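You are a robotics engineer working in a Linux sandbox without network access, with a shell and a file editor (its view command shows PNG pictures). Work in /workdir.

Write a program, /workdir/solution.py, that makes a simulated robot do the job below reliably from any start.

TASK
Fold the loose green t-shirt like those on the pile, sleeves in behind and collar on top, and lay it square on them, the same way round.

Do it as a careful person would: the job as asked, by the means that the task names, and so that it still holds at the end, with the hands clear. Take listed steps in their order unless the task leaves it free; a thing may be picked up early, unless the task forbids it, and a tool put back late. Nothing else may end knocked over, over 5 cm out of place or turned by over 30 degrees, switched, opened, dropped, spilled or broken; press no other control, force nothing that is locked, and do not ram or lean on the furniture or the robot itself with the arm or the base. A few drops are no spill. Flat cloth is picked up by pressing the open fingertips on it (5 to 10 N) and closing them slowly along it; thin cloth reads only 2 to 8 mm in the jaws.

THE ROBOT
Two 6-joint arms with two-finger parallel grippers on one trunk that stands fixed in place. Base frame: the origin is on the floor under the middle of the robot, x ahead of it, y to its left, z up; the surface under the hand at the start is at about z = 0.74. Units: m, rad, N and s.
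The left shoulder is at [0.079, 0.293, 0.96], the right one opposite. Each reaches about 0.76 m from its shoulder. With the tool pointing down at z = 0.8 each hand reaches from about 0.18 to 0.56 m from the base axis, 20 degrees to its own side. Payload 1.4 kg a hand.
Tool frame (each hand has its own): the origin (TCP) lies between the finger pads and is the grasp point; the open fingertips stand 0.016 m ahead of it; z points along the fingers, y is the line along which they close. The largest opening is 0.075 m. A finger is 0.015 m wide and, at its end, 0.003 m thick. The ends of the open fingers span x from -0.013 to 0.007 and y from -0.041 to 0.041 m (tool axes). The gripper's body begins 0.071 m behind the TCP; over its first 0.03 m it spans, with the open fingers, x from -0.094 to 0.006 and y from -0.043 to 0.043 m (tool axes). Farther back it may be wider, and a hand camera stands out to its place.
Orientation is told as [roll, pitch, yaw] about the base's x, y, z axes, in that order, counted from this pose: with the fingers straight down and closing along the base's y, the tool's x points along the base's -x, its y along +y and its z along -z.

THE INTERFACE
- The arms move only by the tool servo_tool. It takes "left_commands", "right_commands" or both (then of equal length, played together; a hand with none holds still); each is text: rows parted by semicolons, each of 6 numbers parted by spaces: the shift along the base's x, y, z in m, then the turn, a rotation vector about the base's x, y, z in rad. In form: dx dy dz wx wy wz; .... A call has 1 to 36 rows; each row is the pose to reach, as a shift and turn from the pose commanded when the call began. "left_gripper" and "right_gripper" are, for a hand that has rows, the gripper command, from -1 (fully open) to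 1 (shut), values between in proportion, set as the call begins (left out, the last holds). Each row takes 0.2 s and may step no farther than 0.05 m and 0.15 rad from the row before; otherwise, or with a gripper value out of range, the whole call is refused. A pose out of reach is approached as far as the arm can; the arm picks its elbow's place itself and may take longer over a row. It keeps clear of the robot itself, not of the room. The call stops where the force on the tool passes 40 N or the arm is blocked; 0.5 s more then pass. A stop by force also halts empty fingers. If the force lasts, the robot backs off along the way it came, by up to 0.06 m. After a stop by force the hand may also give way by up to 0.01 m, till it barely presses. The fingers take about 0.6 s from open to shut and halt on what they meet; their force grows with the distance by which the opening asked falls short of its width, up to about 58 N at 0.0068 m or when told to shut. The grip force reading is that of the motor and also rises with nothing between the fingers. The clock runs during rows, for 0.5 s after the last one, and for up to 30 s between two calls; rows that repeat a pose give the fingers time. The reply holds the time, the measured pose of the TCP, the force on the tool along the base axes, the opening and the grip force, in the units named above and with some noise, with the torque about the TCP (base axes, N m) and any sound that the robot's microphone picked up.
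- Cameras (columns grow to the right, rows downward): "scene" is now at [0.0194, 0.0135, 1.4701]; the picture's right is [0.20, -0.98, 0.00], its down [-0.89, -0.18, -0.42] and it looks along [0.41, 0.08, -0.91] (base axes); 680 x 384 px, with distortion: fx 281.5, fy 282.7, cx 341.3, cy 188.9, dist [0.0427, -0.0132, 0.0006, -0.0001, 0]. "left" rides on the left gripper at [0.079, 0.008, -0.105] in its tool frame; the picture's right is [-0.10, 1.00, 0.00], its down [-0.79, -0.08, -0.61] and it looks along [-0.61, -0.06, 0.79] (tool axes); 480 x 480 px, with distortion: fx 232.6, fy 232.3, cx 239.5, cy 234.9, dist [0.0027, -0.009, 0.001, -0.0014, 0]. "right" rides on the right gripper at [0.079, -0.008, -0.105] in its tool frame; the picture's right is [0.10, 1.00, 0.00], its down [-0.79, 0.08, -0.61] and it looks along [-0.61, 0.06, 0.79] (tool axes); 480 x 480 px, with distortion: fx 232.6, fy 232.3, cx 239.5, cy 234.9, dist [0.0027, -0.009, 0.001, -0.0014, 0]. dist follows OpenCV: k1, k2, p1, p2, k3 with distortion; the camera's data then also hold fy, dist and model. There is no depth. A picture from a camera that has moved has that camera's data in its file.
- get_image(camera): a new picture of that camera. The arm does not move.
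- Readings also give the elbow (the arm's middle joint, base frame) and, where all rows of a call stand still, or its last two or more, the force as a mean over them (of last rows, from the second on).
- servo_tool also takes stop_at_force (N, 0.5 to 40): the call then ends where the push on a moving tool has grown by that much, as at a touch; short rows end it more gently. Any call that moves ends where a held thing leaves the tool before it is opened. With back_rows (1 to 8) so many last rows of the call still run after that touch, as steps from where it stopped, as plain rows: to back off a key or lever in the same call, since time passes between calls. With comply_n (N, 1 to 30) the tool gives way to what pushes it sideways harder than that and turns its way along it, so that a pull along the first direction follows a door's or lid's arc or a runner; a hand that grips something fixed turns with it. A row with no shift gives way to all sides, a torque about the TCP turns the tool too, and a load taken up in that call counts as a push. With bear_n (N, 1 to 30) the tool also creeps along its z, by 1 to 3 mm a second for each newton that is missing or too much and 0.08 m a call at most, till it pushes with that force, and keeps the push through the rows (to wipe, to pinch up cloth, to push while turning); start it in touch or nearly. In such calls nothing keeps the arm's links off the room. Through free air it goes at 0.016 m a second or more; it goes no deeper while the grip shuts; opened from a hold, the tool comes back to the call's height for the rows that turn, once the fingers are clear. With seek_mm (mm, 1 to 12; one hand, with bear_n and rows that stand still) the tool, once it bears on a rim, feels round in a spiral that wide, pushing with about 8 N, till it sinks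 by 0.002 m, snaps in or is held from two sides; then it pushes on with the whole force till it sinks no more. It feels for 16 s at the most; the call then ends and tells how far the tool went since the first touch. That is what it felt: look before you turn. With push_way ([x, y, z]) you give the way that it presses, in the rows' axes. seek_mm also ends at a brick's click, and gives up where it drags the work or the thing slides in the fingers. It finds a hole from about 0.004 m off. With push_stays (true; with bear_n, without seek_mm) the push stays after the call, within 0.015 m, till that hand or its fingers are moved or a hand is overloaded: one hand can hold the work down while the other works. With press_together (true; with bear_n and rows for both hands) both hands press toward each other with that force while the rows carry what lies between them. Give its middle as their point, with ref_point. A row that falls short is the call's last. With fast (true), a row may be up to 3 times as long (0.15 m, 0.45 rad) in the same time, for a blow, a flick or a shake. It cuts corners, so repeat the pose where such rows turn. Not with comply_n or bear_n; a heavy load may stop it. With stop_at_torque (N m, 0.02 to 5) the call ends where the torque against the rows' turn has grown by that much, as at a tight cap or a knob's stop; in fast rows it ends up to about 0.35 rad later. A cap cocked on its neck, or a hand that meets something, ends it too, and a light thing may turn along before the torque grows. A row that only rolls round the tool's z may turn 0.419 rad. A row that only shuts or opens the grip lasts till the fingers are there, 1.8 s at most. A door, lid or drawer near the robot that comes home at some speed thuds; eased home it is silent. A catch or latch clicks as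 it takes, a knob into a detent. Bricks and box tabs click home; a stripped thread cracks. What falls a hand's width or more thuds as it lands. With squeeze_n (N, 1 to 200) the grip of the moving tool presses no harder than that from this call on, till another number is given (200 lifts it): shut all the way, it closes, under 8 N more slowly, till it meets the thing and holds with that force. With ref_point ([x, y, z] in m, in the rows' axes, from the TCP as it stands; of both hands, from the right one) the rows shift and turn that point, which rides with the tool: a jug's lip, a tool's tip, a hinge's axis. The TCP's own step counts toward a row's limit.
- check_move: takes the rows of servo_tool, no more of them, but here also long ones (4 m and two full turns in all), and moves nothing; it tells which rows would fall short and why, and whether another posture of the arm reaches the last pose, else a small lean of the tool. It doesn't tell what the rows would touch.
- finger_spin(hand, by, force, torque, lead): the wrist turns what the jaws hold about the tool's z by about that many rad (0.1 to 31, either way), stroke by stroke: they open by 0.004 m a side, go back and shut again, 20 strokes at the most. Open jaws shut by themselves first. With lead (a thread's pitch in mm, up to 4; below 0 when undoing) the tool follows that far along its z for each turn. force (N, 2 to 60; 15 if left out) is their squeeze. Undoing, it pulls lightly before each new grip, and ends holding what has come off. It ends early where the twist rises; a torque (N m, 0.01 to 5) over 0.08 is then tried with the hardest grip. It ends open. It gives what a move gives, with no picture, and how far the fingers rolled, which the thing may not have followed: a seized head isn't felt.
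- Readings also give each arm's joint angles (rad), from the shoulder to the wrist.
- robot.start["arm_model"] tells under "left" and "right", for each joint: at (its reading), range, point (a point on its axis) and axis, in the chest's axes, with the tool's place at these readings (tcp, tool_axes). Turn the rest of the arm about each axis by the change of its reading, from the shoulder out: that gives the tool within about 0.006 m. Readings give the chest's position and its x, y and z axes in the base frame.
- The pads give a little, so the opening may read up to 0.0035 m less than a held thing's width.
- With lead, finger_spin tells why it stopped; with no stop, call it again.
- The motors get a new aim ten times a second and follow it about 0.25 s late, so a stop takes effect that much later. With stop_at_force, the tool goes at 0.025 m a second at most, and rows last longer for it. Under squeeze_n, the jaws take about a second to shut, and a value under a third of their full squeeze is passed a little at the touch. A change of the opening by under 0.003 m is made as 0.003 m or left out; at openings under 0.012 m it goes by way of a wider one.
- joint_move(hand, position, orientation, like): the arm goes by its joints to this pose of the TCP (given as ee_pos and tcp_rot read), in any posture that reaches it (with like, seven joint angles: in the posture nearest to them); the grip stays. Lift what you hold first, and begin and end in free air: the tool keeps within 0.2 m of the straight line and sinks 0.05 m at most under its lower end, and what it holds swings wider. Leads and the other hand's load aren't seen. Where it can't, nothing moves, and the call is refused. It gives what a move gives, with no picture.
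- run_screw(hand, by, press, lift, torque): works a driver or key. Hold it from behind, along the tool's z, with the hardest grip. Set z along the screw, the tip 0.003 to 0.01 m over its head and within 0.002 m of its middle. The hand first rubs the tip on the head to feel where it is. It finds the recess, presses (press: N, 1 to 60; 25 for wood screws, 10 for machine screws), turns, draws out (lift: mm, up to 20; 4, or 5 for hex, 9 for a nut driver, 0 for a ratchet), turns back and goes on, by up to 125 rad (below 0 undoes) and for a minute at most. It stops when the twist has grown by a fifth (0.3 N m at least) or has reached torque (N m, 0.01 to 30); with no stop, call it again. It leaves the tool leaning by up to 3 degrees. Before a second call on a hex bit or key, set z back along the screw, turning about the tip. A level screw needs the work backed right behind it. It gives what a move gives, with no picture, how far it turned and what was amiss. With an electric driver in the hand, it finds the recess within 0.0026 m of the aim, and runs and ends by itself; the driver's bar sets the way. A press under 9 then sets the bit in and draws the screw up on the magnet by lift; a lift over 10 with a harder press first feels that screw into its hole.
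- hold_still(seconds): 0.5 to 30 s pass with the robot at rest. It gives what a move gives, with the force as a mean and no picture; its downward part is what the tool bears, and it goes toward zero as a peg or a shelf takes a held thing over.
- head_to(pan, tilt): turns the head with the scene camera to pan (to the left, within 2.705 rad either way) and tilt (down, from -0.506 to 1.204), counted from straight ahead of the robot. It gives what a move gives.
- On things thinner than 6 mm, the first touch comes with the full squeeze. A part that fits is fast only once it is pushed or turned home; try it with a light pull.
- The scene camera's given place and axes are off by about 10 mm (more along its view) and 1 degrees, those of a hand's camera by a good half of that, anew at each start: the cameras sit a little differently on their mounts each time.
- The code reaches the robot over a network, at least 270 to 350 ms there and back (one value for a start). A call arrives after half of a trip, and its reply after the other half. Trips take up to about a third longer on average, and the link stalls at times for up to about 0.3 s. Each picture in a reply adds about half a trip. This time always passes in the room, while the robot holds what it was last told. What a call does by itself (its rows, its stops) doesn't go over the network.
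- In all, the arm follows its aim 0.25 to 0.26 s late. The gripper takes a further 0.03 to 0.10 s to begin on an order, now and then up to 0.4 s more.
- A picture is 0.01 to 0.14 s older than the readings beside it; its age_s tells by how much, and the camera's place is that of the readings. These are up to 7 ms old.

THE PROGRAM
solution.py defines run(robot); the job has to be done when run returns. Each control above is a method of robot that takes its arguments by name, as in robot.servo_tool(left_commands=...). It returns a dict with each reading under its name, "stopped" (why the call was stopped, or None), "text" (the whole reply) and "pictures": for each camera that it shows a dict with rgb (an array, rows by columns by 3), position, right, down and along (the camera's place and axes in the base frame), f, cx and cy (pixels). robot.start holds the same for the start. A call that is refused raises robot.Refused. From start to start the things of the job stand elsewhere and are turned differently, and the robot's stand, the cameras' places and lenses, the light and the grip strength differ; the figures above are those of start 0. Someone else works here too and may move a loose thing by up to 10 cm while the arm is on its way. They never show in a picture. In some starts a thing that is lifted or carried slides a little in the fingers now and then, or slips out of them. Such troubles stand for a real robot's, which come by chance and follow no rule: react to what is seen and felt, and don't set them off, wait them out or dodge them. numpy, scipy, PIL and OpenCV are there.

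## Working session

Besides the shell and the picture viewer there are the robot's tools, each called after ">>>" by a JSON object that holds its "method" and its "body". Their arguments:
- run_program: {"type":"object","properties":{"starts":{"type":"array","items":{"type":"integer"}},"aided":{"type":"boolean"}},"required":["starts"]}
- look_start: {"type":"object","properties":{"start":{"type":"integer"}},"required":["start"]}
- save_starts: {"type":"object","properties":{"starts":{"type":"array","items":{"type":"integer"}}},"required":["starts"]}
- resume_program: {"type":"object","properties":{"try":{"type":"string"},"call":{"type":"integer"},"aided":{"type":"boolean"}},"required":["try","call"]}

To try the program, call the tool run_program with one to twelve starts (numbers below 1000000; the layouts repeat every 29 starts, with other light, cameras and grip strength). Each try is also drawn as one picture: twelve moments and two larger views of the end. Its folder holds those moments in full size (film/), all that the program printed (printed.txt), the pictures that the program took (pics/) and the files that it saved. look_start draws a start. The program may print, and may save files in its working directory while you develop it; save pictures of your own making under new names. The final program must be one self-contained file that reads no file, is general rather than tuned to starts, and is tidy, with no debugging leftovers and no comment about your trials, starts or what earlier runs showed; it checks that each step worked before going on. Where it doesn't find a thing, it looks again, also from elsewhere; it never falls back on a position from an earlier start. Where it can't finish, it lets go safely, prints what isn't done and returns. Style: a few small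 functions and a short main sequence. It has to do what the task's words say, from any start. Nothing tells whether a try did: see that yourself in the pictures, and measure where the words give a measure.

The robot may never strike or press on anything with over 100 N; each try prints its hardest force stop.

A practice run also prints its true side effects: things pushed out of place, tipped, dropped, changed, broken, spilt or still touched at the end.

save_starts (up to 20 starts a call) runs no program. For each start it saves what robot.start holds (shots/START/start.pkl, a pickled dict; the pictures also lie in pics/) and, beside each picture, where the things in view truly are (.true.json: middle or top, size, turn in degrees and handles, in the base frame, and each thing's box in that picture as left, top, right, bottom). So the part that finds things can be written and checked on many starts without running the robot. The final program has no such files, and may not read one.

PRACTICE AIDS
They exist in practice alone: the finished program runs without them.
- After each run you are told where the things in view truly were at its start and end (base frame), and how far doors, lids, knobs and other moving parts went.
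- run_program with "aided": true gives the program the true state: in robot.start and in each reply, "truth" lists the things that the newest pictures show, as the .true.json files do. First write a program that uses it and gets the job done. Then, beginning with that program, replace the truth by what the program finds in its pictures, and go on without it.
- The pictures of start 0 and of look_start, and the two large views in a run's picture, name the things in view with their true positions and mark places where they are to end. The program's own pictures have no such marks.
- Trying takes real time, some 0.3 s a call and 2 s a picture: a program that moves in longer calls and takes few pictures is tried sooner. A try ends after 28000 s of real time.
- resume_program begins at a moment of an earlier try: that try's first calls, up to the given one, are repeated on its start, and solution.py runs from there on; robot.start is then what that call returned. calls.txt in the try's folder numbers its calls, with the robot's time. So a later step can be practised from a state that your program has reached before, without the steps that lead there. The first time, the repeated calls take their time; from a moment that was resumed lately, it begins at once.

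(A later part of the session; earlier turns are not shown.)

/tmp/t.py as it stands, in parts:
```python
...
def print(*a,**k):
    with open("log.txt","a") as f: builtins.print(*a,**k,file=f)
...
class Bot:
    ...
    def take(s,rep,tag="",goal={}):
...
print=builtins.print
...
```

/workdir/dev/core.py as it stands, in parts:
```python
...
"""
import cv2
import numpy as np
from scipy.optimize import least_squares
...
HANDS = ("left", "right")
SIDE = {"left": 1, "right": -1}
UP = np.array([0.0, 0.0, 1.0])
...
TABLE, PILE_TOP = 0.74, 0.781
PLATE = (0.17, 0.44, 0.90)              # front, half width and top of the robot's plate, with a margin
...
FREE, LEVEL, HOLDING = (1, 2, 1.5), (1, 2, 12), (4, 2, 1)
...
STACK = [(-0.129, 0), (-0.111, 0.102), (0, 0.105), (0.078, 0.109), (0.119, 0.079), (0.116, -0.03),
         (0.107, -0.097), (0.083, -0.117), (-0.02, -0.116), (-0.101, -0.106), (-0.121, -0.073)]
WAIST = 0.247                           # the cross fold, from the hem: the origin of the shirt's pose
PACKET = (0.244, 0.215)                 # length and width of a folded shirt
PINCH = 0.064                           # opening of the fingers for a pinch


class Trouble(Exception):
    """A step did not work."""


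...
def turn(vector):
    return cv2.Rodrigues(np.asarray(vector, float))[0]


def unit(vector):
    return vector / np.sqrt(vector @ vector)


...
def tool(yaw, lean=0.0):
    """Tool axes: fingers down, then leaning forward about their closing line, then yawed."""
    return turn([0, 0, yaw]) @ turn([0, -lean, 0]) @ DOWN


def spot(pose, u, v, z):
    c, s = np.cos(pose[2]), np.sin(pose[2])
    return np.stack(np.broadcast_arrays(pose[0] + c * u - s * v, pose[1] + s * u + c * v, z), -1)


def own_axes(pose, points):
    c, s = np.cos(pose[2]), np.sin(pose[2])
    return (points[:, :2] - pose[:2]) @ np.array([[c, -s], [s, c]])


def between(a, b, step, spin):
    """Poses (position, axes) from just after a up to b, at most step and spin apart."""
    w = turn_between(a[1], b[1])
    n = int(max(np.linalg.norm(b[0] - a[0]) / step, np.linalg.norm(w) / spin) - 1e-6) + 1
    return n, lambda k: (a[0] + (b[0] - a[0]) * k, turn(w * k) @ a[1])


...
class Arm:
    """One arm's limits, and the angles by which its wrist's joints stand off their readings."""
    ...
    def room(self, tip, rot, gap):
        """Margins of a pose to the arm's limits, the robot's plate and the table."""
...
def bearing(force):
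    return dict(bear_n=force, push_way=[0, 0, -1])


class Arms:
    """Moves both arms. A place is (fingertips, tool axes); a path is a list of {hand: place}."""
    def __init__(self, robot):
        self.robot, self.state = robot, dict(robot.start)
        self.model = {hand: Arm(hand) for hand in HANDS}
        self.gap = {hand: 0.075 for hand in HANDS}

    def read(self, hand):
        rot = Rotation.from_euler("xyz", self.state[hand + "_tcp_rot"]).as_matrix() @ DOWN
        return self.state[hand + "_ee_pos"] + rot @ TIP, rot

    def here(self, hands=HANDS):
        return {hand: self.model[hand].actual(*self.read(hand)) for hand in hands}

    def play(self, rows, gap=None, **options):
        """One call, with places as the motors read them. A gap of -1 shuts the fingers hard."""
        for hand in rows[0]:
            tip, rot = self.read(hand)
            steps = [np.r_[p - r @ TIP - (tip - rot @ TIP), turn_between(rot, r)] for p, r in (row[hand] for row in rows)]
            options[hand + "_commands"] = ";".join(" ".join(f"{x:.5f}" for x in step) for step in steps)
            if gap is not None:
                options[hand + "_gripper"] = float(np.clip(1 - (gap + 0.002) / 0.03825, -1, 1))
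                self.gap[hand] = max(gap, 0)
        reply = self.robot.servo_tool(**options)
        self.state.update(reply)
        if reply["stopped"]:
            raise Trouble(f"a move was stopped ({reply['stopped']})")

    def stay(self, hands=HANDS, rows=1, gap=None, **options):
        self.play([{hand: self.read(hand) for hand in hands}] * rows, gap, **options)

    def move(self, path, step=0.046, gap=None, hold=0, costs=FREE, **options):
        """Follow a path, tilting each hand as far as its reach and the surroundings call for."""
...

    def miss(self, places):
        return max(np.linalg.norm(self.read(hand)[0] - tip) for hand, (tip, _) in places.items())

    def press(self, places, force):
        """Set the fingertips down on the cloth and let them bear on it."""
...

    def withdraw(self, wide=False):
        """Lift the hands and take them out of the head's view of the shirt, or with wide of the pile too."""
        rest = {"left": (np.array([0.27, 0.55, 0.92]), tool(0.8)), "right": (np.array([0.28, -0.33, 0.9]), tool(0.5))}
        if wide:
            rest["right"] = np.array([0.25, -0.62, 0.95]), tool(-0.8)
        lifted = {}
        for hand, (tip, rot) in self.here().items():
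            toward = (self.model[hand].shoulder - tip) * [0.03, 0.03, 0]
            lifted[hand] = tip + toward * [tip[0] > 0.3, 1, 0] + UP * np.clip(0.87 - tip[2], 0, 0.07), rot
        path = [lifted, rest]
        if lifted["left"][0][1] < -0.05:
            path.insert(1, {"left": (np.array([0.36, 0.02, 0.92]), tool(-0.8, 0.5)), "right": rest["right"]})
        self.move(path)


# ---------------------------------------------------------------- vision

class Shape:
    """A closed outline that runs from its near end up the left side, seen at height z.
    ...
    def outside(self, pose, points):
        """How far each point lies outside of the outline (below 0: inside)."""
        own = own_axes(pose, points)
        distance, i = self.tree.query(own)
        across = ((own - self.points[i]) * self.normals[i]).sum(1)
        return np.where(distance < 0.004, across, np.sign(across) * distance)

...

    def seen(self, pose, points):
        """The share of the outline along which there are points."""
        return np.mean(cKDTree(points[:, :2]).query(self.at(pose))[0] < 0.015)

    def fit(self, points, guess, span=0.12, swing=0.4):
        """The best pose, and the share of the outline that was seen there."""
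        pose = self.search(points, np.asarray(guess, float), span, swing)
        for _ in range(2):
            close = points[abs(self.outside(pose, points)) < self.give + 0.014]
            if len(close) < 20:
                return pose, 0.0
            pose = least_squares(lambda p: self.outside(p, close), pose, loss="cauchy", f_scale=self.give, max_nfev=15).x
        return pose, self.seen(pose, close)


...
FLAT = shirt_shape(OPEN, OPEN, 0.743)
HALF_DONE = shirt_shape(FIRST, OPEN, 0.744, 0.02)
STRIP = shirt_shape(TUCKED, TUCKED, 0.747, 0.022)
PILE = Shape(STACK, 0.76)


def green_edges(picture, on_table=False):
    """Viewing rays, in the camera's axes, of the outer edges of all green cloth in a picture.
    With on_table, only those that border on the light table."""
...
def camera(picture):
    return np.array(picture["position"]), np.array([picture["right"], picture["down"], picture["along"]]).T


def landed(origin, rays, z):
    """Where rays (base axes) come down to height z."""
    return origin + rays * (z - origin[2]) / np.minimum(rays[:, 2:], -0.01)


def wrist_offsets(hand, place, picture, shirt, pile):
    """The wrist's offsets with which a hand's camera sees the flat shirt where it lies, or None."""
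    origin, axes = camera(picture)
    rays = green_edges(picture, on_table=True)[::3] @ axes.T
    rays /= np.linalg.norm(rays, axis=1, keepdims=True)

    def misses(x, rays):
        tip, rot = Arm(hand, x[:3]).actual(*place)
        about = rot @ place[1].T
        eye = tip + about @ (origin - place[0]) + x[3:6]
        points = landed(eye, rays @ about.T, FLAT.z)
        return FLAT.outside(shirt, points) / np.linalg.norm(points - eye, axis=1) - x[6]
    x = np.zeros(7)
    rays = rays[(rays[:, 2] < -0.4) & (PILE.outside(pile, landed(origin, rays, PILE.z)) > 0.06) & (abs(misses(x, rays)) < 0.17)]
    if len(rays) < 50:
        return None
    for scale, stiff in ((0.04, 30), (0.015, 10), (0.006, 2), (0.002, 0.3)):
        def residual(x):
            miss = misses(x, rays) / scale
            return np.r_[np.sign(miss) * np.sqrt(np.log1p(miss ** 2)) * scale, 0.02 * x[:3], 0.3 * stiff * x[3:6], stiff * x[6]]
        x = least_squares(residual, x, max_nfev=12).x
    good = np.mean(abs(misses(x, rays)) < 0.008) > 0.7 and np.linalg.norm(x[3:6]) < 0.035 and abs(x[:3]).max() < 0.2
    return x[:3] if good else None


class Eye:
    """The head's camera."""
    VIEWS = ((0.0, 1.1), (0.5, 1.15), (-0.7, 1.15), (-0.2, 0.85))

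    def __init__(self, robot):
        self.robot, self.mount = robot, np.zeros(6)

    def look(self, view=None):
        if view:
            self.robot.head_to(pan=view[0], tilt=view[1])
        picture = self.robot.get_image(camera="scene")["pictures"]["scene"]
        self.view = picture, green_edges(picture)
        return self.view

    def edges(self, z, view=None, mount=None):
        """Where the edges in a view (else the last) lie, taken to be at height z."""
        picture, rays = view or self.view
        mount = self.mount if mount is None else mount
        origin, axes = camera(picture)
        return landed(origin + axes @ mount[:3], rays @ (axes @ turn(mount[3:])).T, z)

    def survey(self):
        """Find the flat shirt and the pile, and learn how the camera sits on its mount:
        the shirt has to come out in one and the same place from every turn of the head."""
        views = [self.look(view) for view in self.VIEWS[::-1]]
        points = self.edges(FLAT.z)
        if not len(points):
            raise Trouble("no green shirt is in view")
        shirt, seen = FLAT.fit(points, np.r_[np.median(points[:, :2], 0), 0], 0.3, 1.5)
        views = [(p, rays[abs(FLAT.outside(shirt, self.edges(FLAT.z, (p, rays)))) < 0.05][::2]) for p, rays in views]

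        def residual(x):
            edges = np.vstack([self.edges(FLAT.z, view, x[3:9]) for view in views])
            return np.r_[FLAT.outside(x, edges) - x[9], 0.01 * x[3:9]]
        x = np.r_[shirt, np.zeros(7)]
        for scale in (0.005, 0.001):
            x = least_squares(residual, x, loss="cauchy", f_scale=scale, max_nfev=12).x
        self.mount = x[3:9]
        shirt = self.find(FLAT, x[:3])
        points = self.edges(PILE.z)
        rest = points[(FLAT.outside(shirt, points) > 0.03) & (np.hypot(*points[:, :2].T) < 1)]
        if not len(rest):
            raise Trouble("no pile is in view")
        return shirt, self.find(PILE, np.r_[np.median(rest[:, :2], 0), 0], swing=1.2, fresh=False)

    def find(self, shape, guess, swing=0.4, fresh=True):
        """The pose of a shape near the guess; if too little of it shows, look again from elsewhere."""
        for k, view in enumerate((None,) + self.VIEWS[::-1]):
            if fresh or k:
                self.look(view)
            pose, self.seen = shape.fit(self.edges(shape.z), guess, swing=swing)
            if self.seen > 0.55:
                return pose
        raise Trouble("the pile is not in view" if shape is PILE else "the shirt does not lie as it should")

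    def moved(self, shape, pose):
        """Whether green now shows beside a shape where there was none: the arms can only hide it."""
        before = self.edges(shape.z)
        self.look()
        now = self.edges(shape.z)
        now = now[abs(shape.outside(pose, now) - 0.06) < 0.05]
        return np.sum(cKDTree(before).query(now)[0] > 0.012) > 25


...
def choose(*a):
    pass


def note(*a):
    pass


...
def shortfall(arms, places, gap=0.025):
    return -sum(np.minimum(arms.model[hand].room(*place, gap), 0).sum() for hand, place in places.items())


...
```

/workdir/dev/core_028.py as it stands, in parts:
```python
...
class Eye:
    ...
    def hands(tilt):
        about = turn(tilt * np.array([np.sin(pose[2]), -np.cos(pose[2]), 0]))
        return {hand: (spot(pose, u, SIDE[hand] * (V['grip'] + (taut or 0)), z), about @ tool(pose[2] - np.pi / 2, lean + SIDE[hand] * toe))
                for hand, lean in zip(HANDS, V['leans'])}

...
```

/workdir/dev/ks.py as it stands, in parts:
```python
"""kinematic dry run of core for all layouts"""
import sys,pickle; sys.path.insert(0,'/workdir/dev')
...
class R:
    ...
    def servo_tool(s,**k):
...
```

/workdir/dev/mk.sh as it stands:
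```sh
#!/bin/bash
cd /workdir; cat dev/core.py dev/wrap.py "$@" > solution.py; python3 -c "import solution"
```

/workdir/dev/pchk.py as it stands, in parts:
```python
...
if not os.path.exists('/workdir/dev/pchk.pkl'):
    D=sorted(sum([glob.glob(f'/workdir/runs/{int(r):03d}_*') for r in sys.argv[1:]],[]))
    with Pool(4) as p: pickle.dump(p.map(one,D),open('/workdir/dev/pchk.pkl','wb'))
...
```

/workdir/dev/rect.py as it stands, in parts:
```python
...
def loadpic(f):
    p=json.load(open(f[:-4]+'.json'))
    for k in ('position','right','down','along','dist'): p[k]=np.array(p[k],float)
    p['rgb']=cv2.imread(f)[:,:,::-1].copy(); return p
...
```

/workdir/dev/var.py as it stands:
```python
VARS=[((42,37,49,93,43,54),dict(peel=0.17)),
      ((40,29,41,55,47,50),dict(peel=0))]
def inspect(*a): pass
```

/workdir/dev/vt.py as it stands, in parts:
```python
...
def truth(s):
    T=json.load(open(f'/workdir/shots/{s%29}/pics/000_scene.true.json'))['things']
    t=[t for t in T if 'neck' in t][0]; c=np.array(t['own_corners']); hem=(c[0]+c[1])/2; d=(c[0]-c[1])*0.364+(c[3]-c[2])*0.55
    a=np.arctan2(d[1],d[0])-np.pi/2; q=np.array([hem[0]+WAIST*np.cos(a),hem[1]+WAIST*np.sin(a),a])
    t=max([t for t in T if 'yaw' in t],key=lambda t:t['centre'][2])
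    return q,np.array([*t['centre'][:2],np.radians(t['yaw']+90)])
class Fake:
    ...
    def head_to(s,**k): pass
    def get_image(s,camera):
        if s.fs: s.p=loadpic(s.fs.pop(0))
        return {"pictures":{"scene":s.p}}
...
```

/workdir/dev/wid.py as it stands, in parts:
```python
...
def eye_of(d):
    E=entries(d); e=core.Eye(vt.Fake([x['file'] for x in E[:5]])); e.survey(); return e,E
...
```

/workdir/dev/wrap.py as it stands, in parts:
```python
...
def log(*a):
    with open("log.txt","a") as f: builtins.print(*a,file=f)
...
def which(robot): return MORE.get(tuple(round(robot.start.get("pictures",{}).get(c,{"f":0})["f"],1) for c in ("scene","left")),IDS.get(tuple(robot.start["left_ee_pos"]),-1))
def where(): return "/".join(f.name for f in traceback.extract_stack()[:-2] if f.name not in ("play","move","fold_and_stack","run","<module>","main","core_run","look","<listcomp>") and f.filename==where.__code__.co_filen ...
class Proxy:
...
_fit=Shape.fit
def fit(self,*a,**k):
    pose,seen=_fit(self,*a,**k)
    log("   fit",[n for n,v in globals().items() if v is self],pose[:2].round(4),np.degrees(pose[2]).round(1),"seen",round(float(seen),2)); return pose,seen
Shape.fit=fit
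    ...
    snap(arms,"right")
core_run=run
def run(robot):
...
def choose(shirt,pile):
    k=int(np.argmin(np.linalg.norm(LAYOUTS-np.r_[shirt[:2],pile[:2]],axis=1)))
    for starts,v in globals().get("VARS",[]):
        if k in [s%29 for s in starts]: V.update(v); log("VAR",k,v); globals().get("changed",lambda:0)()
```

```bash
cd /workdir/dev; cp core.py core_old.py; python3 - <<'E'
s=open('core.py').read()
head=s[:s.index('class Eye:')]
head=head.replace('''import cv2
import numpy as np''','''from contextlib import suppress

import cv2
import numpy as np''')
head=head.replace('''PINCH = 0.064                           # opening of the fingers for a pinch
''','''WIDE, PINCH, LOOSE, GRIP = 0.074, 0.064, 0.025, -1      # openings of the fingers; GRIP shuts them hard
''')
head=head.replace('''        self.gap = {hand: 0.075 for hand in HANDS}''','''        self.gap = dict.fromkeys(HANDS, WIDE)''')
head=head.replace('''"""One call, with places as the motors read them. A gap of -1 shuts the fingers hard."""''','''"""One call, with places as the motors read them."""''')
head=head.replace('''                self.gap[hand] = max(gap, 0)
        reply = self.robot.servo_tool(**options)
''','''                self.gap[hand] = gap
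        try:
            reply = self.robot.servo_tool(**options)
        except self.robot.Refused as refusal:
            raise Trouble(f"a move was refused ({refusal})") from refusal
''')
a=head.index('    def withdraw(self'); b=head.index('# ---------------------------------------------------------------- vision')
head=head[:a]+'''    def withdraw(self):
        """Set down what the hands hold, lift them, and take them out of the head's view of the work."""
        if GRIP in self.gap.values():
            with suppress(Trouble):
                self.move([{hand: (np.minimum(tip, [1, 1, 0.81]), rot) for hand, (tip, rot) in self.here().items()}], step=0.02)
            self.stay(gap=LOOSE)
        rest = {"left": (np.array([0.27, 0.55, 0.92]), tool(0.8)), "right": (np.array([0.25, -0.62, 0.95]), tool(-0.8))}
        lifted = {}
        for hand, (tip, rot) in self.here().items():
            toward = (self.model[hand].shoulder - tip) * [0.03 * (tip[0] > 0.3), 0.03, 0]
            lifted[hand] = tip + toward + UP * np.clip(0.87 - tip[2], 0, 0.07), rot
        path = [lifted, rest]
        if lifted["left"][0][1] < -0.05:                    # from over the pile, go round the robot's plate
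            path.insert(1, {"left": (np.array([0.36, 0.02, 0.92]), tool(-0.8, 0.5)), "right": rest["right"]})
        self.move(path)


'''+head[b:]
head=head.replace('''        """The best pose, and the share of the outline that was seen there."""''','''        """The share of the outline that is seen at the best pose, and that pose."""''')
head=head.replace('''    def fit(self, points, guess, span=0.12, swing=0.4):''','''    def fit(self, points, guess, span, swing):''')
head=head.replace("                return pose, 0.0\n","                return 0.0, pose\n").replace("        return pose, self.seen(pose, close)\n","        return np.mean(cKDTree(close[:, :2]).query(self.at(pose))[0] < 0.015), pose\n")
a=head.index('    def seen(self'); b=head.index('    def fit(self')
head=head[:a]+head[b:]
tail='''class Eye:
    """The head's camera. A view is a picture with its green edges."""
    TURNS = ((-0.2, 0.85), (-0.7, 1.15), (0.5, 1.15), (0.0, 1.1))      # pan and tilt; the last is for the work

    def __init__(self, robot):
        self.robot, self.mount, self.view = robot, np.zeros(6), None

    def glance(self):
        picture = self.robot.get_image(camera="scene")["pictures"]["scene"]
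        return picture, green_edges(picture)

    def look(self, head=None):
        if head:
            self.robot.head_to(pan=head[0], tilt=head[1])
        self.view = self.glance()
        return self.view

    def edges(self, z, view=None, mount=None):
        """Where the edges in a view (else that of the last look) lie, taken to be at height z."""
        picture, rays = view or self.view
        mount = self.mount if mount is None else mount
        origin, axes = camera(picture)
        return landed(origin + axes @ mount[:3], rays @ (axes @ turn(mount[3:])).T, z)

    def find(self, shapes, guess, span=0.12, swing=0.4):
        """Which of the shapes lies near the guess, and its pose. If too little shows, look again from elsewhere."""
        for head in self.TURNS + (None,):
            fits = {shape: shape.fit(self.edges(shape.z), guess, span, swing) for shape in shapes}
            shape = max(shapes, key=lambda shape: fits[shape][0])
            if fits[shape][0] > 0.55:
                return shape, fits[shape][1]
            self.look(head)
        raise Trouble("the pile is not in view" if PILE in shapes else "the shirt is not in view, or does not lie flat")

    def find_shirt(self, shapes=(FLAT, HALF_DONE, STRIP)):
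        return self.find(shapes, (0.47, 0.08, 0.55), span=0.3, swing=1.55)

    def survey(self):
        """Find the flat shirt and the pile, and learn how the camera sits on its mount:
        the shirt has to come out in one and the same place from every turn of the head."""
        views = [self.look(head) for head in self.TURNS]
        _, shirt = self.find_shirt([FLAT])
        views = [(p, rays[abs(FLAT.outside(shirt, self.edges(FLAT.z, (p, rays)))) < 0.05][::2]) for p, rays in views]

        def residual(x):
            edges = np.vstack([self.edges(FLAT.z, view, x[3:9]) for view in views])
            return np.r_[FLAT.outside(x, edges) - x[9], 0.01 * x[3:9]]
        x = np.r_[shirt, np.zeros(7)]
        for scale in (0.005, 0.001):
            x = least_squares(residual, x, loss="cauchy", f_scale=scale, max_nfev=12).x
        self.mount = x[3:9]
        _, shirt = self.find([FLAT], x[:3])
        points = self.edges(PILE.z)
        rest = points[(FLAT.outside(shirt, points) > 0.03) & (np.hypot(*points[:, :2].T) < 1)]
        guess = np.median(rest, 0) if len(rest) else spot(shirt, 0, -0.45, 0)
        return shirt, self.find([PILE], (*guess[:2], 0), swing=1.2)[1]

    def moved(self, shape, pose):
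        """Whether green shows beside a shape where there was none at the last look: the arms can only hide it."""
        now = self.edges(shape.z, self.glance())
        now = now[abs(shape.outside(pose, now) - 0.06) < 0.05]
        return np.sum(cKDTree(self.edges(shape.z)).query(now)[0] > 0.012) > 25

    def overhang(self, pile):
        """How far green cloth reaches beyond the pile's edges, at whatever height of the pile it may lie."""
        heights = [self.edges(z) for z in (TABLE, PILE_TOP, PILE_TOP + 0.025)]
        beyond = np.min([(abs(own_axes(pile, points)) - np.divide(PACKET, 2)).max(1) for points in heights], 0)
        return np.percentile(np.r_[beyond[beyond < 0.6], 0], 98)


def calibrate(arms, eye, shirt, pile):
    """Learn each wrist's offsets from three looks at the flat shirt; if they fail, try again from higher up."""
    looks = (0.45, (0.29, 0.01), (-1.2, -1.0)), (0.3, (0.2, -0.2), (-0.4, 0.4)), (0.45, (0.01, -0.27), (1.2, 1.4))
    for z in (0.92, 0.95, 0.98):
        found = {hand: [] for hand in HANDS}
        for x, sideways, yaws in looks:
            arms.move([{hand: (np.array([x, shirt[1] + y, z]), tool(yaw)) for hand, y, yaw in zip(HANDS, sideways, yaws)}], hold=1)
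            for hand in HANDS:
                picture = arms.robot.get_image(camera=hand)["pictures"][hand]
                found[hand] += wrist_offsets(hand, arms.read(hand), picture, shirt, pile)
        arms.model.update({hand: Arm(hand, np.median(found[hand], 0)) for hand in HANDS if found[hand]})
        arms.withdraw()
        eye.look()
        before, (_, shirt) = shirt, eye.find_shirt([FLAT])
        if all(found.values()) and apart(shirt, before) < 0.005:
            return


# ---------------------------------------------------------------- cloth on the table

def hover(arms, eye, shape, pose, places, gap):
    """Bring the hands just over their places on the cloth, and make sure that it still lies there."""
    def approach():
        above = [{hand: (np.r_[tip[:2], z], rot) for hand, (tip, rot) in places.items()} for z in (0.83, 0.775)]
        arms.move(above, gap=gap, costs=LEVEL if gap else FREE)
    approach()
    if eye.moved(shape, pose):
        arms.withdraw()
        eye.look()
        if apart(eye.find([shape], pose)[1], pose) > 0.008:
            raise Trouble("the shirt was moved")
        approach()


def slide(arms, eye, shape, pose, goal):
    """Turn and shift the shirt on the table under the fingertips, which draw apart to keep it taut."""
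    if shape is FLAT:       # shut fingers on opposite corners, on a curve that keeps the hem off the robot
        grips, gap, spread, swerve = np.array([(0.17, 0.15), (-0.2, -0.14)]), 0, 0.015, np.array([0.01, 0.03, 0])
    else:                   # open fingers astride the middle, so that they hold the sides folded under
        grips, gap, spread, swerve = np.array([(0.155, 0.008), (-0.19, -0.012)]), WIDE, 0.005, np.zeros(3)

    def hands_at(k, heights):
        now = pose + k * (goal - pose) + np.sin(np.pi * k) * swerve * (goal[2] - pose[2])
        stretch = spread * np.sqrt(k) * unit(grips[0] - grips[1])
        return {hand: (spot(now, *(grip + SIDE[hand] * stretch), z), tool(now[2])) for hand, grip, z in zip(HANDS, grips, heights)}
    places = hands_at(0, [shape.z - 0.003] * 2)
    hover(arms, eye, shape, pose, places, gap)
    arms.press(places, 5)
    path = [hands_at(k, [tip[2] for tip, _ in arms.here().values()]) for k in np.linspace(0, 1, 13)]
    travel = sum(max(np.linalg.norm(a[hand][0] - b[hand][0]) for hand in HANDS) for a, b in zip(path, path[1:]))
    arms.move(path[1:], step=max(travel / 28, 0.014), costs=LEVEL if gap else FREE, **bearing(5))


def pinch(arms, places, thickness):
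    """Gather the cloth under each hand into a ridge, till every layer is between the fingers."""
    for attempt in range(3):
        if attempt:
            arms.move([{hand: (tip + 0.035 * UP, rot) for hand, (tip, rot) in places.items()}], gap=WIDE, costs=LEVEL)
        arms.press(places, 8)
        arms.stay(places, gap=GRIP, **bearing(8))
        places = {hand: place for hand, place in places.items() if arms.state[hand + "_finger_gap"] < thickness}
        if not places:
            return
    if any(arms.state[hand + "_finger_gap"] < thickness / 2 for hand in places):
        raise Trouble("the fingers could not pinch the cloth")


def fold_side(arms, eye, shape, pose):
    """Lift the shirt by a fold line till that side hangs, and lay it down again so that the side goes under."""
    side, line, end = FOLDS[shape]

    def hands_at(inward=0.0, z=0.0, pull=0.006):
        each = zip(HANDS, (0.435, 0.03), np.subtract(line, inward), np.broadcast_to(z, 2))
        return {hand: (spot(pose, u - WAIST + SIDE[hand] * pull, side * v, TABLE + z), tool(pose[2])) for hand, u, v, z in each}
    hover(arms, eye, shape, pose, hands_at(pull=0), PINCH)
    pinch(arms, hands_at(pull=0), 0.002)
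    lift = (0.03, 0.032), (0.08, 0.115), ((0.165, 0.15), (0.2, 0.17))
    lay = ((0.14, 0.125), (0.14, 0.125)), (0.09 + end, 0.07), (0.04 + end, 0.022), (end, 0.014)
    arms.move([hands_at(*point) for point in lift], step=0.03, hold=1)
    arms.move([hands_at(*point) for point in lay], step=0.02)
    arms.stay(gap=LOOSE)


# ---------------------------------------------------------------- the packet

def carrying(pose, u, z, taut=0.0, toe=0.0, tilt=0.0):
    """The hands on the cross fold of the packet. They lean away from each other to leave room; toe leans them
    further, which draws the hanging edges in. Tilting together about the fold does not twist it."""
    about = turn(tilt * np.array([np.sin(pose[2]), -np.cos(pose[2]), 0]))
    return {hand: (spot(pose, u, SIDE[hand] * (0.062 + taut), z), about @ tool(pose[2] - np.pi / 2, lean + SIDE[hand] * toe))
            for hand, lean in zip(HANDS, (0.7, -0.25))}


def easiest(arms, *where):
    """The carrying hands, tilted as far as their reach calls for."""
    tilt = min(np.arange(-0.3, 1.21, 0.1), key=lambda t: 0.02 * abs(t) + arms.shortfall(carrying(*where, t), LOOSE))
    return carrying(*where, tilt)


def landing(arms, pile):
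    return [easiest(arms, pile, u, PILE_TOP + z, taut, toe) for u, z, taut, toe in LANDING]


def pick_up(arms, eye, pose):
    """Lift the strip by its waist, so that it hangs doubled."""
    places = carrying(pose, 0, TABLE + 0.005)
    hover(arms, eye, STRIP, pose, places, PINCH)
    pinch(arms, places, 0.0045)
    lift = (0.04, 0.125), (0.13, 0.25), (0.22, 0.25), (0.3, 0.25)
    arms.move([easiest(arms, pose, 0, TABLE + z, -0.01, toe) for z, toe in lift], step=0.03, costs=HOLDING)


def lay_on_pile(arms, eye, pile):
    """Hang the packet over the pile's far edge, and lay it down toward the near one."""
    for _ in range(3):
        path = landing(arms, pile.pose)
        arms.move(path[:1], step=0.04, hold=1, costs=HOLDING)
        seen, pose = PILE.fit(eye.edges(PILE.z, eye.glance()), pile.pose, 0.12, 0.4)
        if seen < 0.5 or apart(pose, pile.pose) < 0.022:
            break
        pile.pose = pose
    if any(arms.state[hand + "_finger_gap"] < 0.002 for hand in HANDS):
        raise Trouble("the shirt slipped out of the fingers")
    arms.move(path[1:], step=0.02, hold=1, costs=HOLDING)
    arms.stay(gap=LOOSE)
    arms.withdraw()
    eye.look()
    if eye.overhang(pile.pose) > 0.025:
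        raise Trouble("the shirt juts out beyond the pile")


# ---------------------------------------------------------------- the pile

def steered(pose, goal):
    """The push toward a goal that the pile will follow: how far it goes along its own u and v, and its turn."""
    du, dv = own_axes(np.r_[pose[:2], (pose[2] + goal[2]) / 2], goal[None])[0]
    most = np.array([0.4, 1, 3]) * abs(dv)
    return np.clip([du, dv, goal[2] - pose[2]], -most, most)


def pushed(pose, push):
    return np.r_[spot(pose + [0, 0, push[2] / 2], *push[:2], 0)[:2], pose[2] + push[2]]


class Pile:
    """Where the pile stands. If the arms do not reach over it, it is pushed nearer, and back afterwards."""

    def __init__(self, arms, eye, pose):
        self.arms, self.eye, self.pose, self.pushes = arms, eye, pose, np.zeros(3)

    def find(self):
        self.pose = self.eye.find([PILE], self.pose)[1]

    def strain(self, pose):
        return max(self.arms.shortfall(places, LOOSE) for places in landing(self.arms, pose))

    def in_reach(self):
        return self.strain(self.pose) < 0.02

    def nearest_in_reach(self):
        if self.in_reach():
            return self.pose
        best = np.clip(self.pose, [0.34, -1, -0.15], [0.42, 1, 0.1])
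        ways = np.arange(0.05, max(-0.24 - self.pose[1], 0.06), 0.02)
        poses = [pushed(self.pose, steered(self.pose, best + [0, y, 0])) for y in ways]
        return min(poses, key=lambda pose: self.strain(pose) + 0.1 * pose[1])

    def push(self, goal):
        """Push it sideways by its lowest shirt, with both fingertips of the right hand, in line with the table's drag."""
        start, push = self.pose, steered(self.pose, goal)
        way = np.sign(push[1])
        u = np.clip((0.0144 * push[2] - way * 0.11 * push[0]) / push[1], -0.05, 0.05)
        side = PILE.points[PILE.points[:, 1] * way < -0.09]
        near, far = np.interp([u - WIDE / 2, u + WIDE / 2], *side[np.argsort(side[:, 0])].T)
        v, slant = (near + far) / 2, (far - near) / WIDE

        def at(k, clear, z, facing):
            pose = pushed(start, k * push)
            rot = tool(pose[2] + slant + facing * np.pi / 2, facing * way * 0.2)
            return {"right": (spot(pose, u, v - way * clear - 0.003 * facing, TABLE + z), rot)}
        facing = min((-way, way), key=lambda f: 0.008 * f * way + sum(self.arms.shortfall(at(k, 0.03, 0.011, f), WIDE) for k in (0, 1)))
        shove = [at(0, 0.03, 0.011, facing)] + [at(k, 0, 0.011, facing) for k in np.linspace(0, 1, 5)]
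        self.arms.move([at(0, 0.03, z, facing) for z in (0.16, 0.04)], gap=WIDE, costs=LEVEL)
        try:
            self.arms.move(shove, step=0.012, costs=LEVEL)
            self.arms.move([at(1, 0.03, z, facing) for z in (0.015, 0.16)], costs=LEVEL)
        finally:
            self.arms.withdraw()
            self.eye.look()
            self.pose = self.eye.find([PILE], (start + pushed(start, push)) / 2, span=0.2, swing=0.6)[1]
            self.pushes += self.pose - start

    def put_back(self):
        """Undo the pushes, but stop short of where the top shirt would touch the robot."""
        home = self.pose - self.pushes
        home[0] += max(PLATE[0] - 0.002 - PILE.at(home)[:, 0].min(), 0)
        for _ in range(2):
            if steered(self.pose, home)[1] < -0.02:
                self.push(home)
        if np.hypot(*self.pushes[:2]) > 0.05:
            print("The pile is not back in its place.")


# ---------------------------------------------------------------- the job

def work_place(shape, pile):
    """Where the shirt has to lie for its next fold, clear of the pile. For the sides its collar points to the left,
    so that each arm has one end of a fold line in reach; for the cross fold it points ahead again."""
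    if shape is STRIP:
        return np.array([0.45, np.clip(PILE.at(pile.nearest_in_reach())[:, 1].max() + 0.23, 0.02, 0.07), 0.45])
    return np.array([0.47 if shape is FLAT else 0.44, np.clip(PILE.at(pile.pose)[:, 1].max() + 0.33, 0.14, 0.18), 1.52])


def fold(arms, eye, pile):
    """Do whichever step the last look calls for, till the folded shirt hangs from the hands."""
    for _ in range(14):
        pile.find()
        shape, pose = eye.find_shirt()
        goal = work_place(shape, pile)
        try:
            if np.any(abs(pose - goal) > [0.04, 0.05, 0.25]):
                slide(arms, eye, shape, pose, goal)
            elif shape is not STRIP:
                fold_side(arms, eye, shape, pose)
            elif not pile.in_reach():
                pile.push(pile.nearest_in_reach())
            else:
                return pick_up(arms, eye, pose)
        except Trouble as trouble:
            print(f"Looking again, since {trouble}.")
        arms.withdraw()
        eye.look()
    raise Trouble("a step failed again and again")


def run(robot):
    arms, eye, pile = Arms(robot), Eye(robot), None
    try:
        arms.withdraw()
        shirt, place = eye.survey()
        calibrate(arms, eye, shirt, place)
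        pile = Pile(arms, eye, place)
        fold(arms, eye, pile)
        lay_on_pile(arms, eye, pile)
    except Trouble as trouble:
        print(f"The shirt does not lie folded on the pile as it should: {trouble}.")
    try:
        arms.withdraw()
        if pile:
            pile.put_back()
    except Trouble as trouble:
        print(f"The hands are not clear, or the pile is not back in its place: {trouble}.")
'''
head=head.replace('''def between(a, b, step, spin):''','''def apart(a, b):
    """About how far the edges of a thing at two poses lie apart."""
    return np.linalg.norm((a - b) * [1, 1, 0.12])


def between(a, b, step, spin):''')
head=head.replace('''    def miss(self, places):''','''    def shortfall(self, places, gap):
        """By how much places lie beyond what the arms can take."""
        return -sum(np.minimum(self.model[hand].room(*place, gap), 0).sum() for hand, place in places.items())

    def miss(self, places):''')
head=head.replace('''"""The wrist's offsets with which a hand's camera sees the flat shirt where it lies, or None."""''','''"""The wrist's offsets with which a hand's camera sees the flat shirt where it lies: a list of one, or of none."""''')
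head=head.replace('''    if len(rays) < 50:
        return None''','''    if len(rays) < 50:
        return []''').replace("    return x[:3] if good else None","    return [x[:3]] if good else []")
head=head.replace('''PILE = Shape(STACK, 0.76)
''','''PILE = Shape(STACK, 0.76)

# The next fold of a side: which side, its line's v at the shoulder and at the hem, and how far inward it is laid down.
FOLDS = {FLAT: (1, (0.101, 0.095), -0.02), HALF_DONE: (-1, (0.099, 0.092), 0.004)}
''')
head=head.replace('''

class Trouble(Exception):''','''
# The way of the hands that lays the hanging packet on the pile: u, height over the pile, tautness and toe.
LANDING = [(0.108, 0.26, -0.008, 0.25), (0.108, 0.22, -0.008, 0.25), (0.088, 0.19, -0.008, 0.25), (0.048, 0.145, -0.008, 0.25),
           (0.003, 0.1, -0.008, 0.25), (-0.059, 0.05, -0.0064, 0.225), (-0.089, 0.035, 0.0032, 0.075), (-0.089, 0.022, 0.008, 0)]


class Trouble(Exception):''')
open('core.py','w').write(head+tail)
E
python3 -c "import core" && wc -l core.py
```

```text
701 core.py
```

```bash
cd /workdir/dev; python3 - <<'E'
s=open('wrap.py').read()
s=s.replace('''    pose,seen=_fit(self,*a,**k)''','''    seen,pose=_fit(self,*a,**k)''').replace('''round(float(seen),2)); return pose,seen''','''round(float(seen),2)); return seen,pose''')
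a=s.index('def note(*a)'); b=s.index('core_run=run')
s=s[:a]+'''_cal=calibrate
def calibrate(arms,eye,shirt,pile):
    choose(shirt,pile); _cal(arms,eye,shirt,pile); log("   offsets",[np.degrees(m.offsets).round(1) for m in arms.model.values()])
_over=Eye.overhang
def overhang(s,p):
    r=_over(s,p); log("   overhang",round(r,4)); return r
Eye.overhang=overhang
def print(*a): log("PRINT",*a); builtins.print(*a)
'''+s[b:]
s=s.replace('''V.update(v); log("VAR",k,v); globals().get("changed",lambda:0)()''','''globals().update(v); log("VAR",k,v)''')
s=s.replace('''"core_run","look","<listcomp>")''','''"core_run","look","glance","fold","approach","<listcomp>")''')
open('wrap.py','w').write(s)
E
echo "VARS=[]" > var.py
cat > ks2.py <<'E'
"""dry run of core"""
import sys; sys.path.insert(0,'/workdir/dev'); sys.path.insert(0,'/workdir')
import core as S, ks, vt, numpy as np, time
from multiprocessing import Pool
class E:
    def __init__(s,n): s.pose,s.pile=vt.truth(n); s.shape=S.FLAT
    def survey(s): return s.pose,s.pile
    def find(s,shapes,guess,**k): return (S.PILE,s.pile) if S.PILE in shapes else (s.shape,s.pose)
    def find_shirt(s,*a): return s.shape,s.pose
    def moved(s,*a): return False
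    def look(s,*a): pass
    def glance(s): pass
    def edges(s,*a): return np.zeros((0,3))
    def overhang(s,*a): return 0
O={k:getattr(S,k) for k in ('slide','fold_side')}; PUSH=S.Pile.push
def slide(arms,eye,shape,pose,goal): O['slide'](arms,eye,shape,pose,goal); eye.pose=goal+[0,0,-0.04 if shape is S.FLAT else 0.06]
def fold_side(arms,eye,shape,pose): O['fold_side'](arms,eye,shape,pose); eye.pose=pose+[-0.035 if shape is S.FLAT else 0.015,0,0]; eye.shape=S.HALF_DONE if shape is S.FLAT else S.STRIP
def push(s,goal): s.eye.pile=S.pushed(s.pose,S.steered(s.pose,goal)); PUSH(s,goal)
S.slide,S.fold_side,S.Pile.push=slide,fold_side,push
def one(n):
    t=time.time()
    r=ks.R(n); r.get_image=lambda **k:{'pictures':{'left':0,'right':0}}
    S.wrist_offsets=lambda h,*a:[r.model[h].offsets]
    S.Eye=lambda robot:E(n)
    S.run(r); msg=[]
    for i,(st,rec,k) in enumerate(r.calls):
        for h,out in rec.items():
            m=np.array([o[2] for o in out]); m[:,0]=0; j=np.unravel_index(m.argmin(),m.shape)
            if m.min()<-0.004: msg.append(f"{i}:{[x for x in st if x not in ('play','move','servo_tool')][-1:]}{h[0]} c{j[1]} {m.min()*1000:.0f}")
    return f"{n} t {r.t:.0f} calls {len(r.calls)} cpu {time.time()-t:.1f} {msg}"
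with Pool(4) as p:
    for l in p.imap(one,list(map(int,sys.argv[1:])) or range(29)): print(l)
E
python3 ks2.py
```

```text
0 t 173 calls 50 cpu 7.5 []
1 t 142 calls 41 cpu 3.4 []
2 t 144 calls 41 cpu 3.4 []
3 t 142 calls 41 cpu 3.7 []
4 t 174 calls 50 cpu 8.2 []
5 t 146 calls 41 cpu 3.8 []
6 t 172 calls 50 cpu 6.1 []
7 t 142 calls 41 cpu 5.0 []
8 t 173 calls 50 cpu 7.4 []
9 t 145 calls 41 cpu 3.6 []
10 t 141 calls 41 cpu 6.0 []
11 t 170 calls 50 cpu 9.3 []
12 t 142 calls 41 cpu 5.5 []
13 t 173 calls 50 cpu 9.3 []
14 t 179 calls 50 cpu 12.2 []
15 t 147 calls 41 cpu 3.4 []
16 t 172 calls 50 cpu 9.7 []
17 t 142 calls 41 cpu 4.0 []
18 t 168 calls 50 cpu 9.4 []
19 t 174 calls 50 cpu 10.7 []
20 t 173 calls 50 cpu 8.3 []
21 t 141 calls 41 cpu 5.2 []
22 t 142 calls 41 cpu 5.8 []
23 t 179 calls 50 cpu 11.2 []
24 t 142 calls 41 cpu 5.5 []
25 t 142 calls 41 cpu 6.0 []
26 t 172 calls 50 cpu 8.3 []
27 t 142 calls 41 cpu 5.3 []
28 t 176 calls 50 cpu 6.9 []/workdir/dev/core.py:291: RuntimeWarning: overflow encountered in square
  near = np.exp(-(cv2.distanceTransform(grid, cv2.DIST_L2, 3) / 2) ** 2)
/workdir/dev/core.py:291: RuntimeWarning: overflow encountered in square
  near = np.exp(-(cv2.distanceTransform(grid, cv2.DIST_L2, 3) / 2) ** 2)
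/workdir/dev/core.py:291: RuntimeWarning: overflow encountered in square
  near = np.exp(-(cv2.distanceTransform(grid, cv2.DIST_L2, 3) / 2) ** 2)
/workdir/dev/core.py:291: RuntimeWarning: overflow encountered in square
  near = np.exp(-(cv2.distanceTransform(grid, cv2.DIST_L2, 3) / 2) ** 2)
```

```bash
cd /workdir/dev; python3 - <<'E'
s=open('core.py').read()
s=s.replace("near = np.exp(-(cv2.distanceTransform(grid, cv2.DIST_L2, 3) / 2) ** 2)","near = np.exp(-np.minimum(cv2.distanceTransform(grid, cv2.DIST_L2, 3) / 2, 9) ** 2)")
open('core.py','w').write(s)
E
cat > rec.py <<'E'
import sys,glob,time,numpy as np; sys.path.insert(0,'/workdir/dev'); import core,wid
from core import *
from rect import loadpic
from multiprocessing import Pool
N={FLAT:'FLAT',HALF_DONE:'HALF_DONE',STRIP:'STRIP'}
def one(d):
    e,E=wid.eye_of(d); out=d[-12:]
    for x in E[5:]:
        if not x['fits'] or x['fits'][0][0]=='PILE': continue
        pic=loadpic(x['file']); e.view=pic,green_edges(pic); t=time.process_time()
        f={s:s.fit(e.edges(s.z),(0.47,0.08,0.55),0.3,1.55) for s in N}; b=max(f,key=lambda s:f[s][0])
        out+=' | %s %s %2.0f'%('ok' if N[b]==x['fits'][0][0] else 'BAD',' '.join('%.2f'%f[s][0] for s in N),apart(f[b][1],x['fits'][0][1])*1000)
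    return out+' %.1fs'%(time.process_time()-t)
with Pool(4) as p:
    for l in p.imap(one,sorted(sum([glob.glob(f'/workdir/runs/{int(r):03d}_*') for r in sys.argv[1:]],[]))): print(l)
E
python3 rec.py 37 38 39
```

```text
/037_start29 | ok 1.00 0.73 0.50  0 | ok 0.60 1.00 0.64  9 | ok 0.38 0.57 0.98  1 | ok 0.41 0.57 1.00  1 0.5s
/037_start37 | ok 1.00 0.73 0.50  0 | ok 0.60 1.00 0.67  8 | ok 0.33 0.58 1.00  0 | ok 0.43 0.56 1.00  0 0.6s
/037_start40 | ok 1.00 0.73 0.50  0 | ok 0.61 1.00 0.66  8 | ok 0.37 0.56 0.98  1 | ok 0.40 0.56 0.99  1 0.5s
/037_start41 | ok 1.00 0.73 0.44  0 | ok 0.60 1.00 0.68  8 | ok 0.37 0.54 1.00  0 | ok 0.41 0.57 1.00  1 0.3s
/037_start42 | ok 1.00 0.73 0.49  0 | ok 0.59 1.00 0.67  8 | ok 0.38 0.56 1.00  1 | ok 0.35 0.55 1.00  1 0.5s
/037_start43 | ok 1.00 0.73 0.50  0 | ok 0.59 1.00 0.65 11 | ok 0.37 0.57 1.00  1 | ok 0.37 0.57 1.00  1 0.3s
/037_start47 | ok 1.00 0.73 0.50  0 | ok 0.60 1.00 0.68  8 | ok 0.35 0.56 1.00  1 | ok 0.39 0.55 1.00  1 0.6s
/037_start49 | ok 1.00 0.73 0.49  0 | ok 0.59 1.00 0.66  9 | ok 0.38 0.57 1.00  1 | ok 0.42 0.56 1.00  1 0.7s
/037_start50 | ok 1.00 0.73 0.50  0 | ok 0.59 0.99 0.66  5 | ok 0.37 0.56 0.99  1 | ok 0.40 0.61 1.00  1 0.6s
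/037_start54 | ok 1.00 0.73 0.44  0 | ok 0.61 1.00 0.68  8 | ok 0.37 0.57 1.00  0 | ok 0.41 0.57 1.00  0 0.4s
/037_start55 | ok 0.99 0.73 0.49  0 | ok 0.58 1.00 0.64 14 | ok 0.38 0.59 0.96  1 | ok 0.39 0.58 1.00  1 0.6s
/037_start93 | ok 1.00 0.73 0.44  0 | ok 0.60 1.00 0.66  9 | ok 0.38 0.56 0.98  1 | ok 0.41 0.56 0.99  2 0.5s
038_start117 | ok 1.00 0.73 0.50  0 | ok 0.61 1.00 0.68  8 | ok 0.36 0.57 1.00  1 | ok 0.41 0.61 1.00  1 0.7s
038_start118 | ok 1.00 0.73 0.49  0 | ok 0.59 1.00 0.66  9 | ok 0.38 0.56 0.98  0 | ok 0.40 0.58 0.99  0 0.5s
038_start119 | ok 1.00 0.73 0.50  0 | ok 0.60 1.00 0.66  8 | ok 0.36 0.56 0.99  1 | ok 0.41 0.59 1.00  1 0.5s
038_start123 | ok 1.00 0.73 0.51  0 | ok 0.60 1.00 0.67  7 | ok 0.37 0.55 1.00  0 | ok 0.39 0.59 1.00  0 0.5s
038_start124 | ok 1.00 0.73 0.49  0 | ok 0.59 1.00 0.66  9 | ok 0.39 0.57 0.98  1 | ok 0.44 0.57 1.00  1 0.5s
038_start126 | ok 1.00 0.73 0.44  0 | ok 0.59 0.99 0.66 10 | ok 0.34 0.54 0.97  1 | ok 0.41 0.62 0.97  1 0.7s
038_start127 | ok 1.00 0.73 0.50  0 | ok 0.59 1.00 0.66  9 | ok 0.33 0.58 0.99  1 | ok 0.41 0.57 1.00  1 | ok 0.41 0.62 1.00  1 0.7s
038_start129 | ok 1.00 0.73 0.44  0 | ok 0.59 1.00 0.67  8 | ok 0.36 0.57 1.00  0 | ok 0.37 0.55 1.00  1 0.7s
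038_start130 | ok 1.00 0.73 0.50  0 | ok 0.60 0.99 0.67  8 | ok 0.38 0.58 1.00  0 | ok 0.37 0.57 1.00  0 0.7s
038_start133 | ok 1.00 0.73 0.50  0 | ok 0.60 1.00 0.69  7 | ok 0.37 0.57 1.00  1 | ok 0.40 0.63 1.00  0 0.7s
038_start138 | ok 1.00 0.73 0.50  0 | ok 0.59 0.99 0.67  8 | ok 0.37 0.54 1.00  1 | ok 0.40 0.53 1.00  1 0.4s
038_start140 | ok 1.00 0.73 0.50  0 | ok 0.59 0.99 0.66  9 | ok 0.38 0.56 0.98  1 | ok 0.41 0.58 1.00  0 0.4s
/039_start29 | ok 1.00 0.73 0.50  0 | ok 0.60 1.00 0.66  8 | ok 0.35 0.57 0.98  1 | ok 0.41 0.56 1.00  1 0.5s
/039_start37 | ok 1.00 0.73 0.49  0 | ok 0.59 0.99 0.66 10 | ok 0.36 0.57 1.00  1 | ok 0.43 0.56 1.00  1 0.4s
/039_start40 | ok 1.00 0.73 0.50  0 | ok 0.60 1.00 0.67  8 | ok 0.38 0.57 0.98  1 | ok 0.41 0.57 0.99  1 0.4s
/039_start41 | ok 1.00 0.73 0.50  0 | ok 0.60 1.00 0.66  8 | ok 0.38 0.57 0.98  1 | ok 0.41 0.60 1.00  0 0.4s
/039_start42 | ok 1.00 0.73 0.49  0 | ok 0.60 1.00 0.66  8 | ok 0.33 0.54 1.00  1 | ok 0.36 0.54 1.00  1 0.6s
/039_start43 | ok 1.00 0.73 0.50  0 | ok 0.59 1.00 0.65  5 | ok 0.38 0.50 0.91  8 | ok 0.35 0.54 0.95  9 0.5s
/039_start47 | ok 1.00 0.73 0.50  0 | ok 0.60 1.00 0.67  8 | ok 0.37 0.56 0.98  1 | ok 0.40 0.56 1.00  1 0.6s
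/039_start49 | ok 1.00 0.73 0.50  0 | ok 0.60 1.00 0.67  9 | ok 0.37 0.57 1.00  1 | ok 0.42 0.57 1.00  1 0.3s
/039_start50 | ok 1.00 0.73 0.50  0 | ok 0.59 1.00 0.67  9 | ok 0.37 0.56 1.00  1 | ok 0.39 0.62 1.00  1 0.6s
/039_start54 | ok 1.00 0.73 0.50  0 | ok 0.60 1.00 0.68  7 | ok 0.38 0.57 1.00  0 | ok 0.42 0.57 1.00  0 0.5s
/039_start55 | ok 0.97 0.73 0.49  0 | ok 0.60 1.00 0.66  9 | ok 0.37 0.56 0.98  1 | ok 0.40 0.56 1.00  1 0.6s
/039_start93 | ok 1.00 0.73 0.51  0 | ok 0.60 1.00 0.66  8 | ok 0.37 0.56 0.98  1 | ok 0.40 0.56 0.99  1 0.3s
```

```bash
cd /workdir/dev; grep -h "fit \['PILE" ../runs/03[5-9]*/log.txt | awk '{print $NF}' | sort -n | head -5 | tr '\n' ' '; ./mk.sh dev/var.py
```

```text
0.69 0.71 0.71 0.77 0.77 
```

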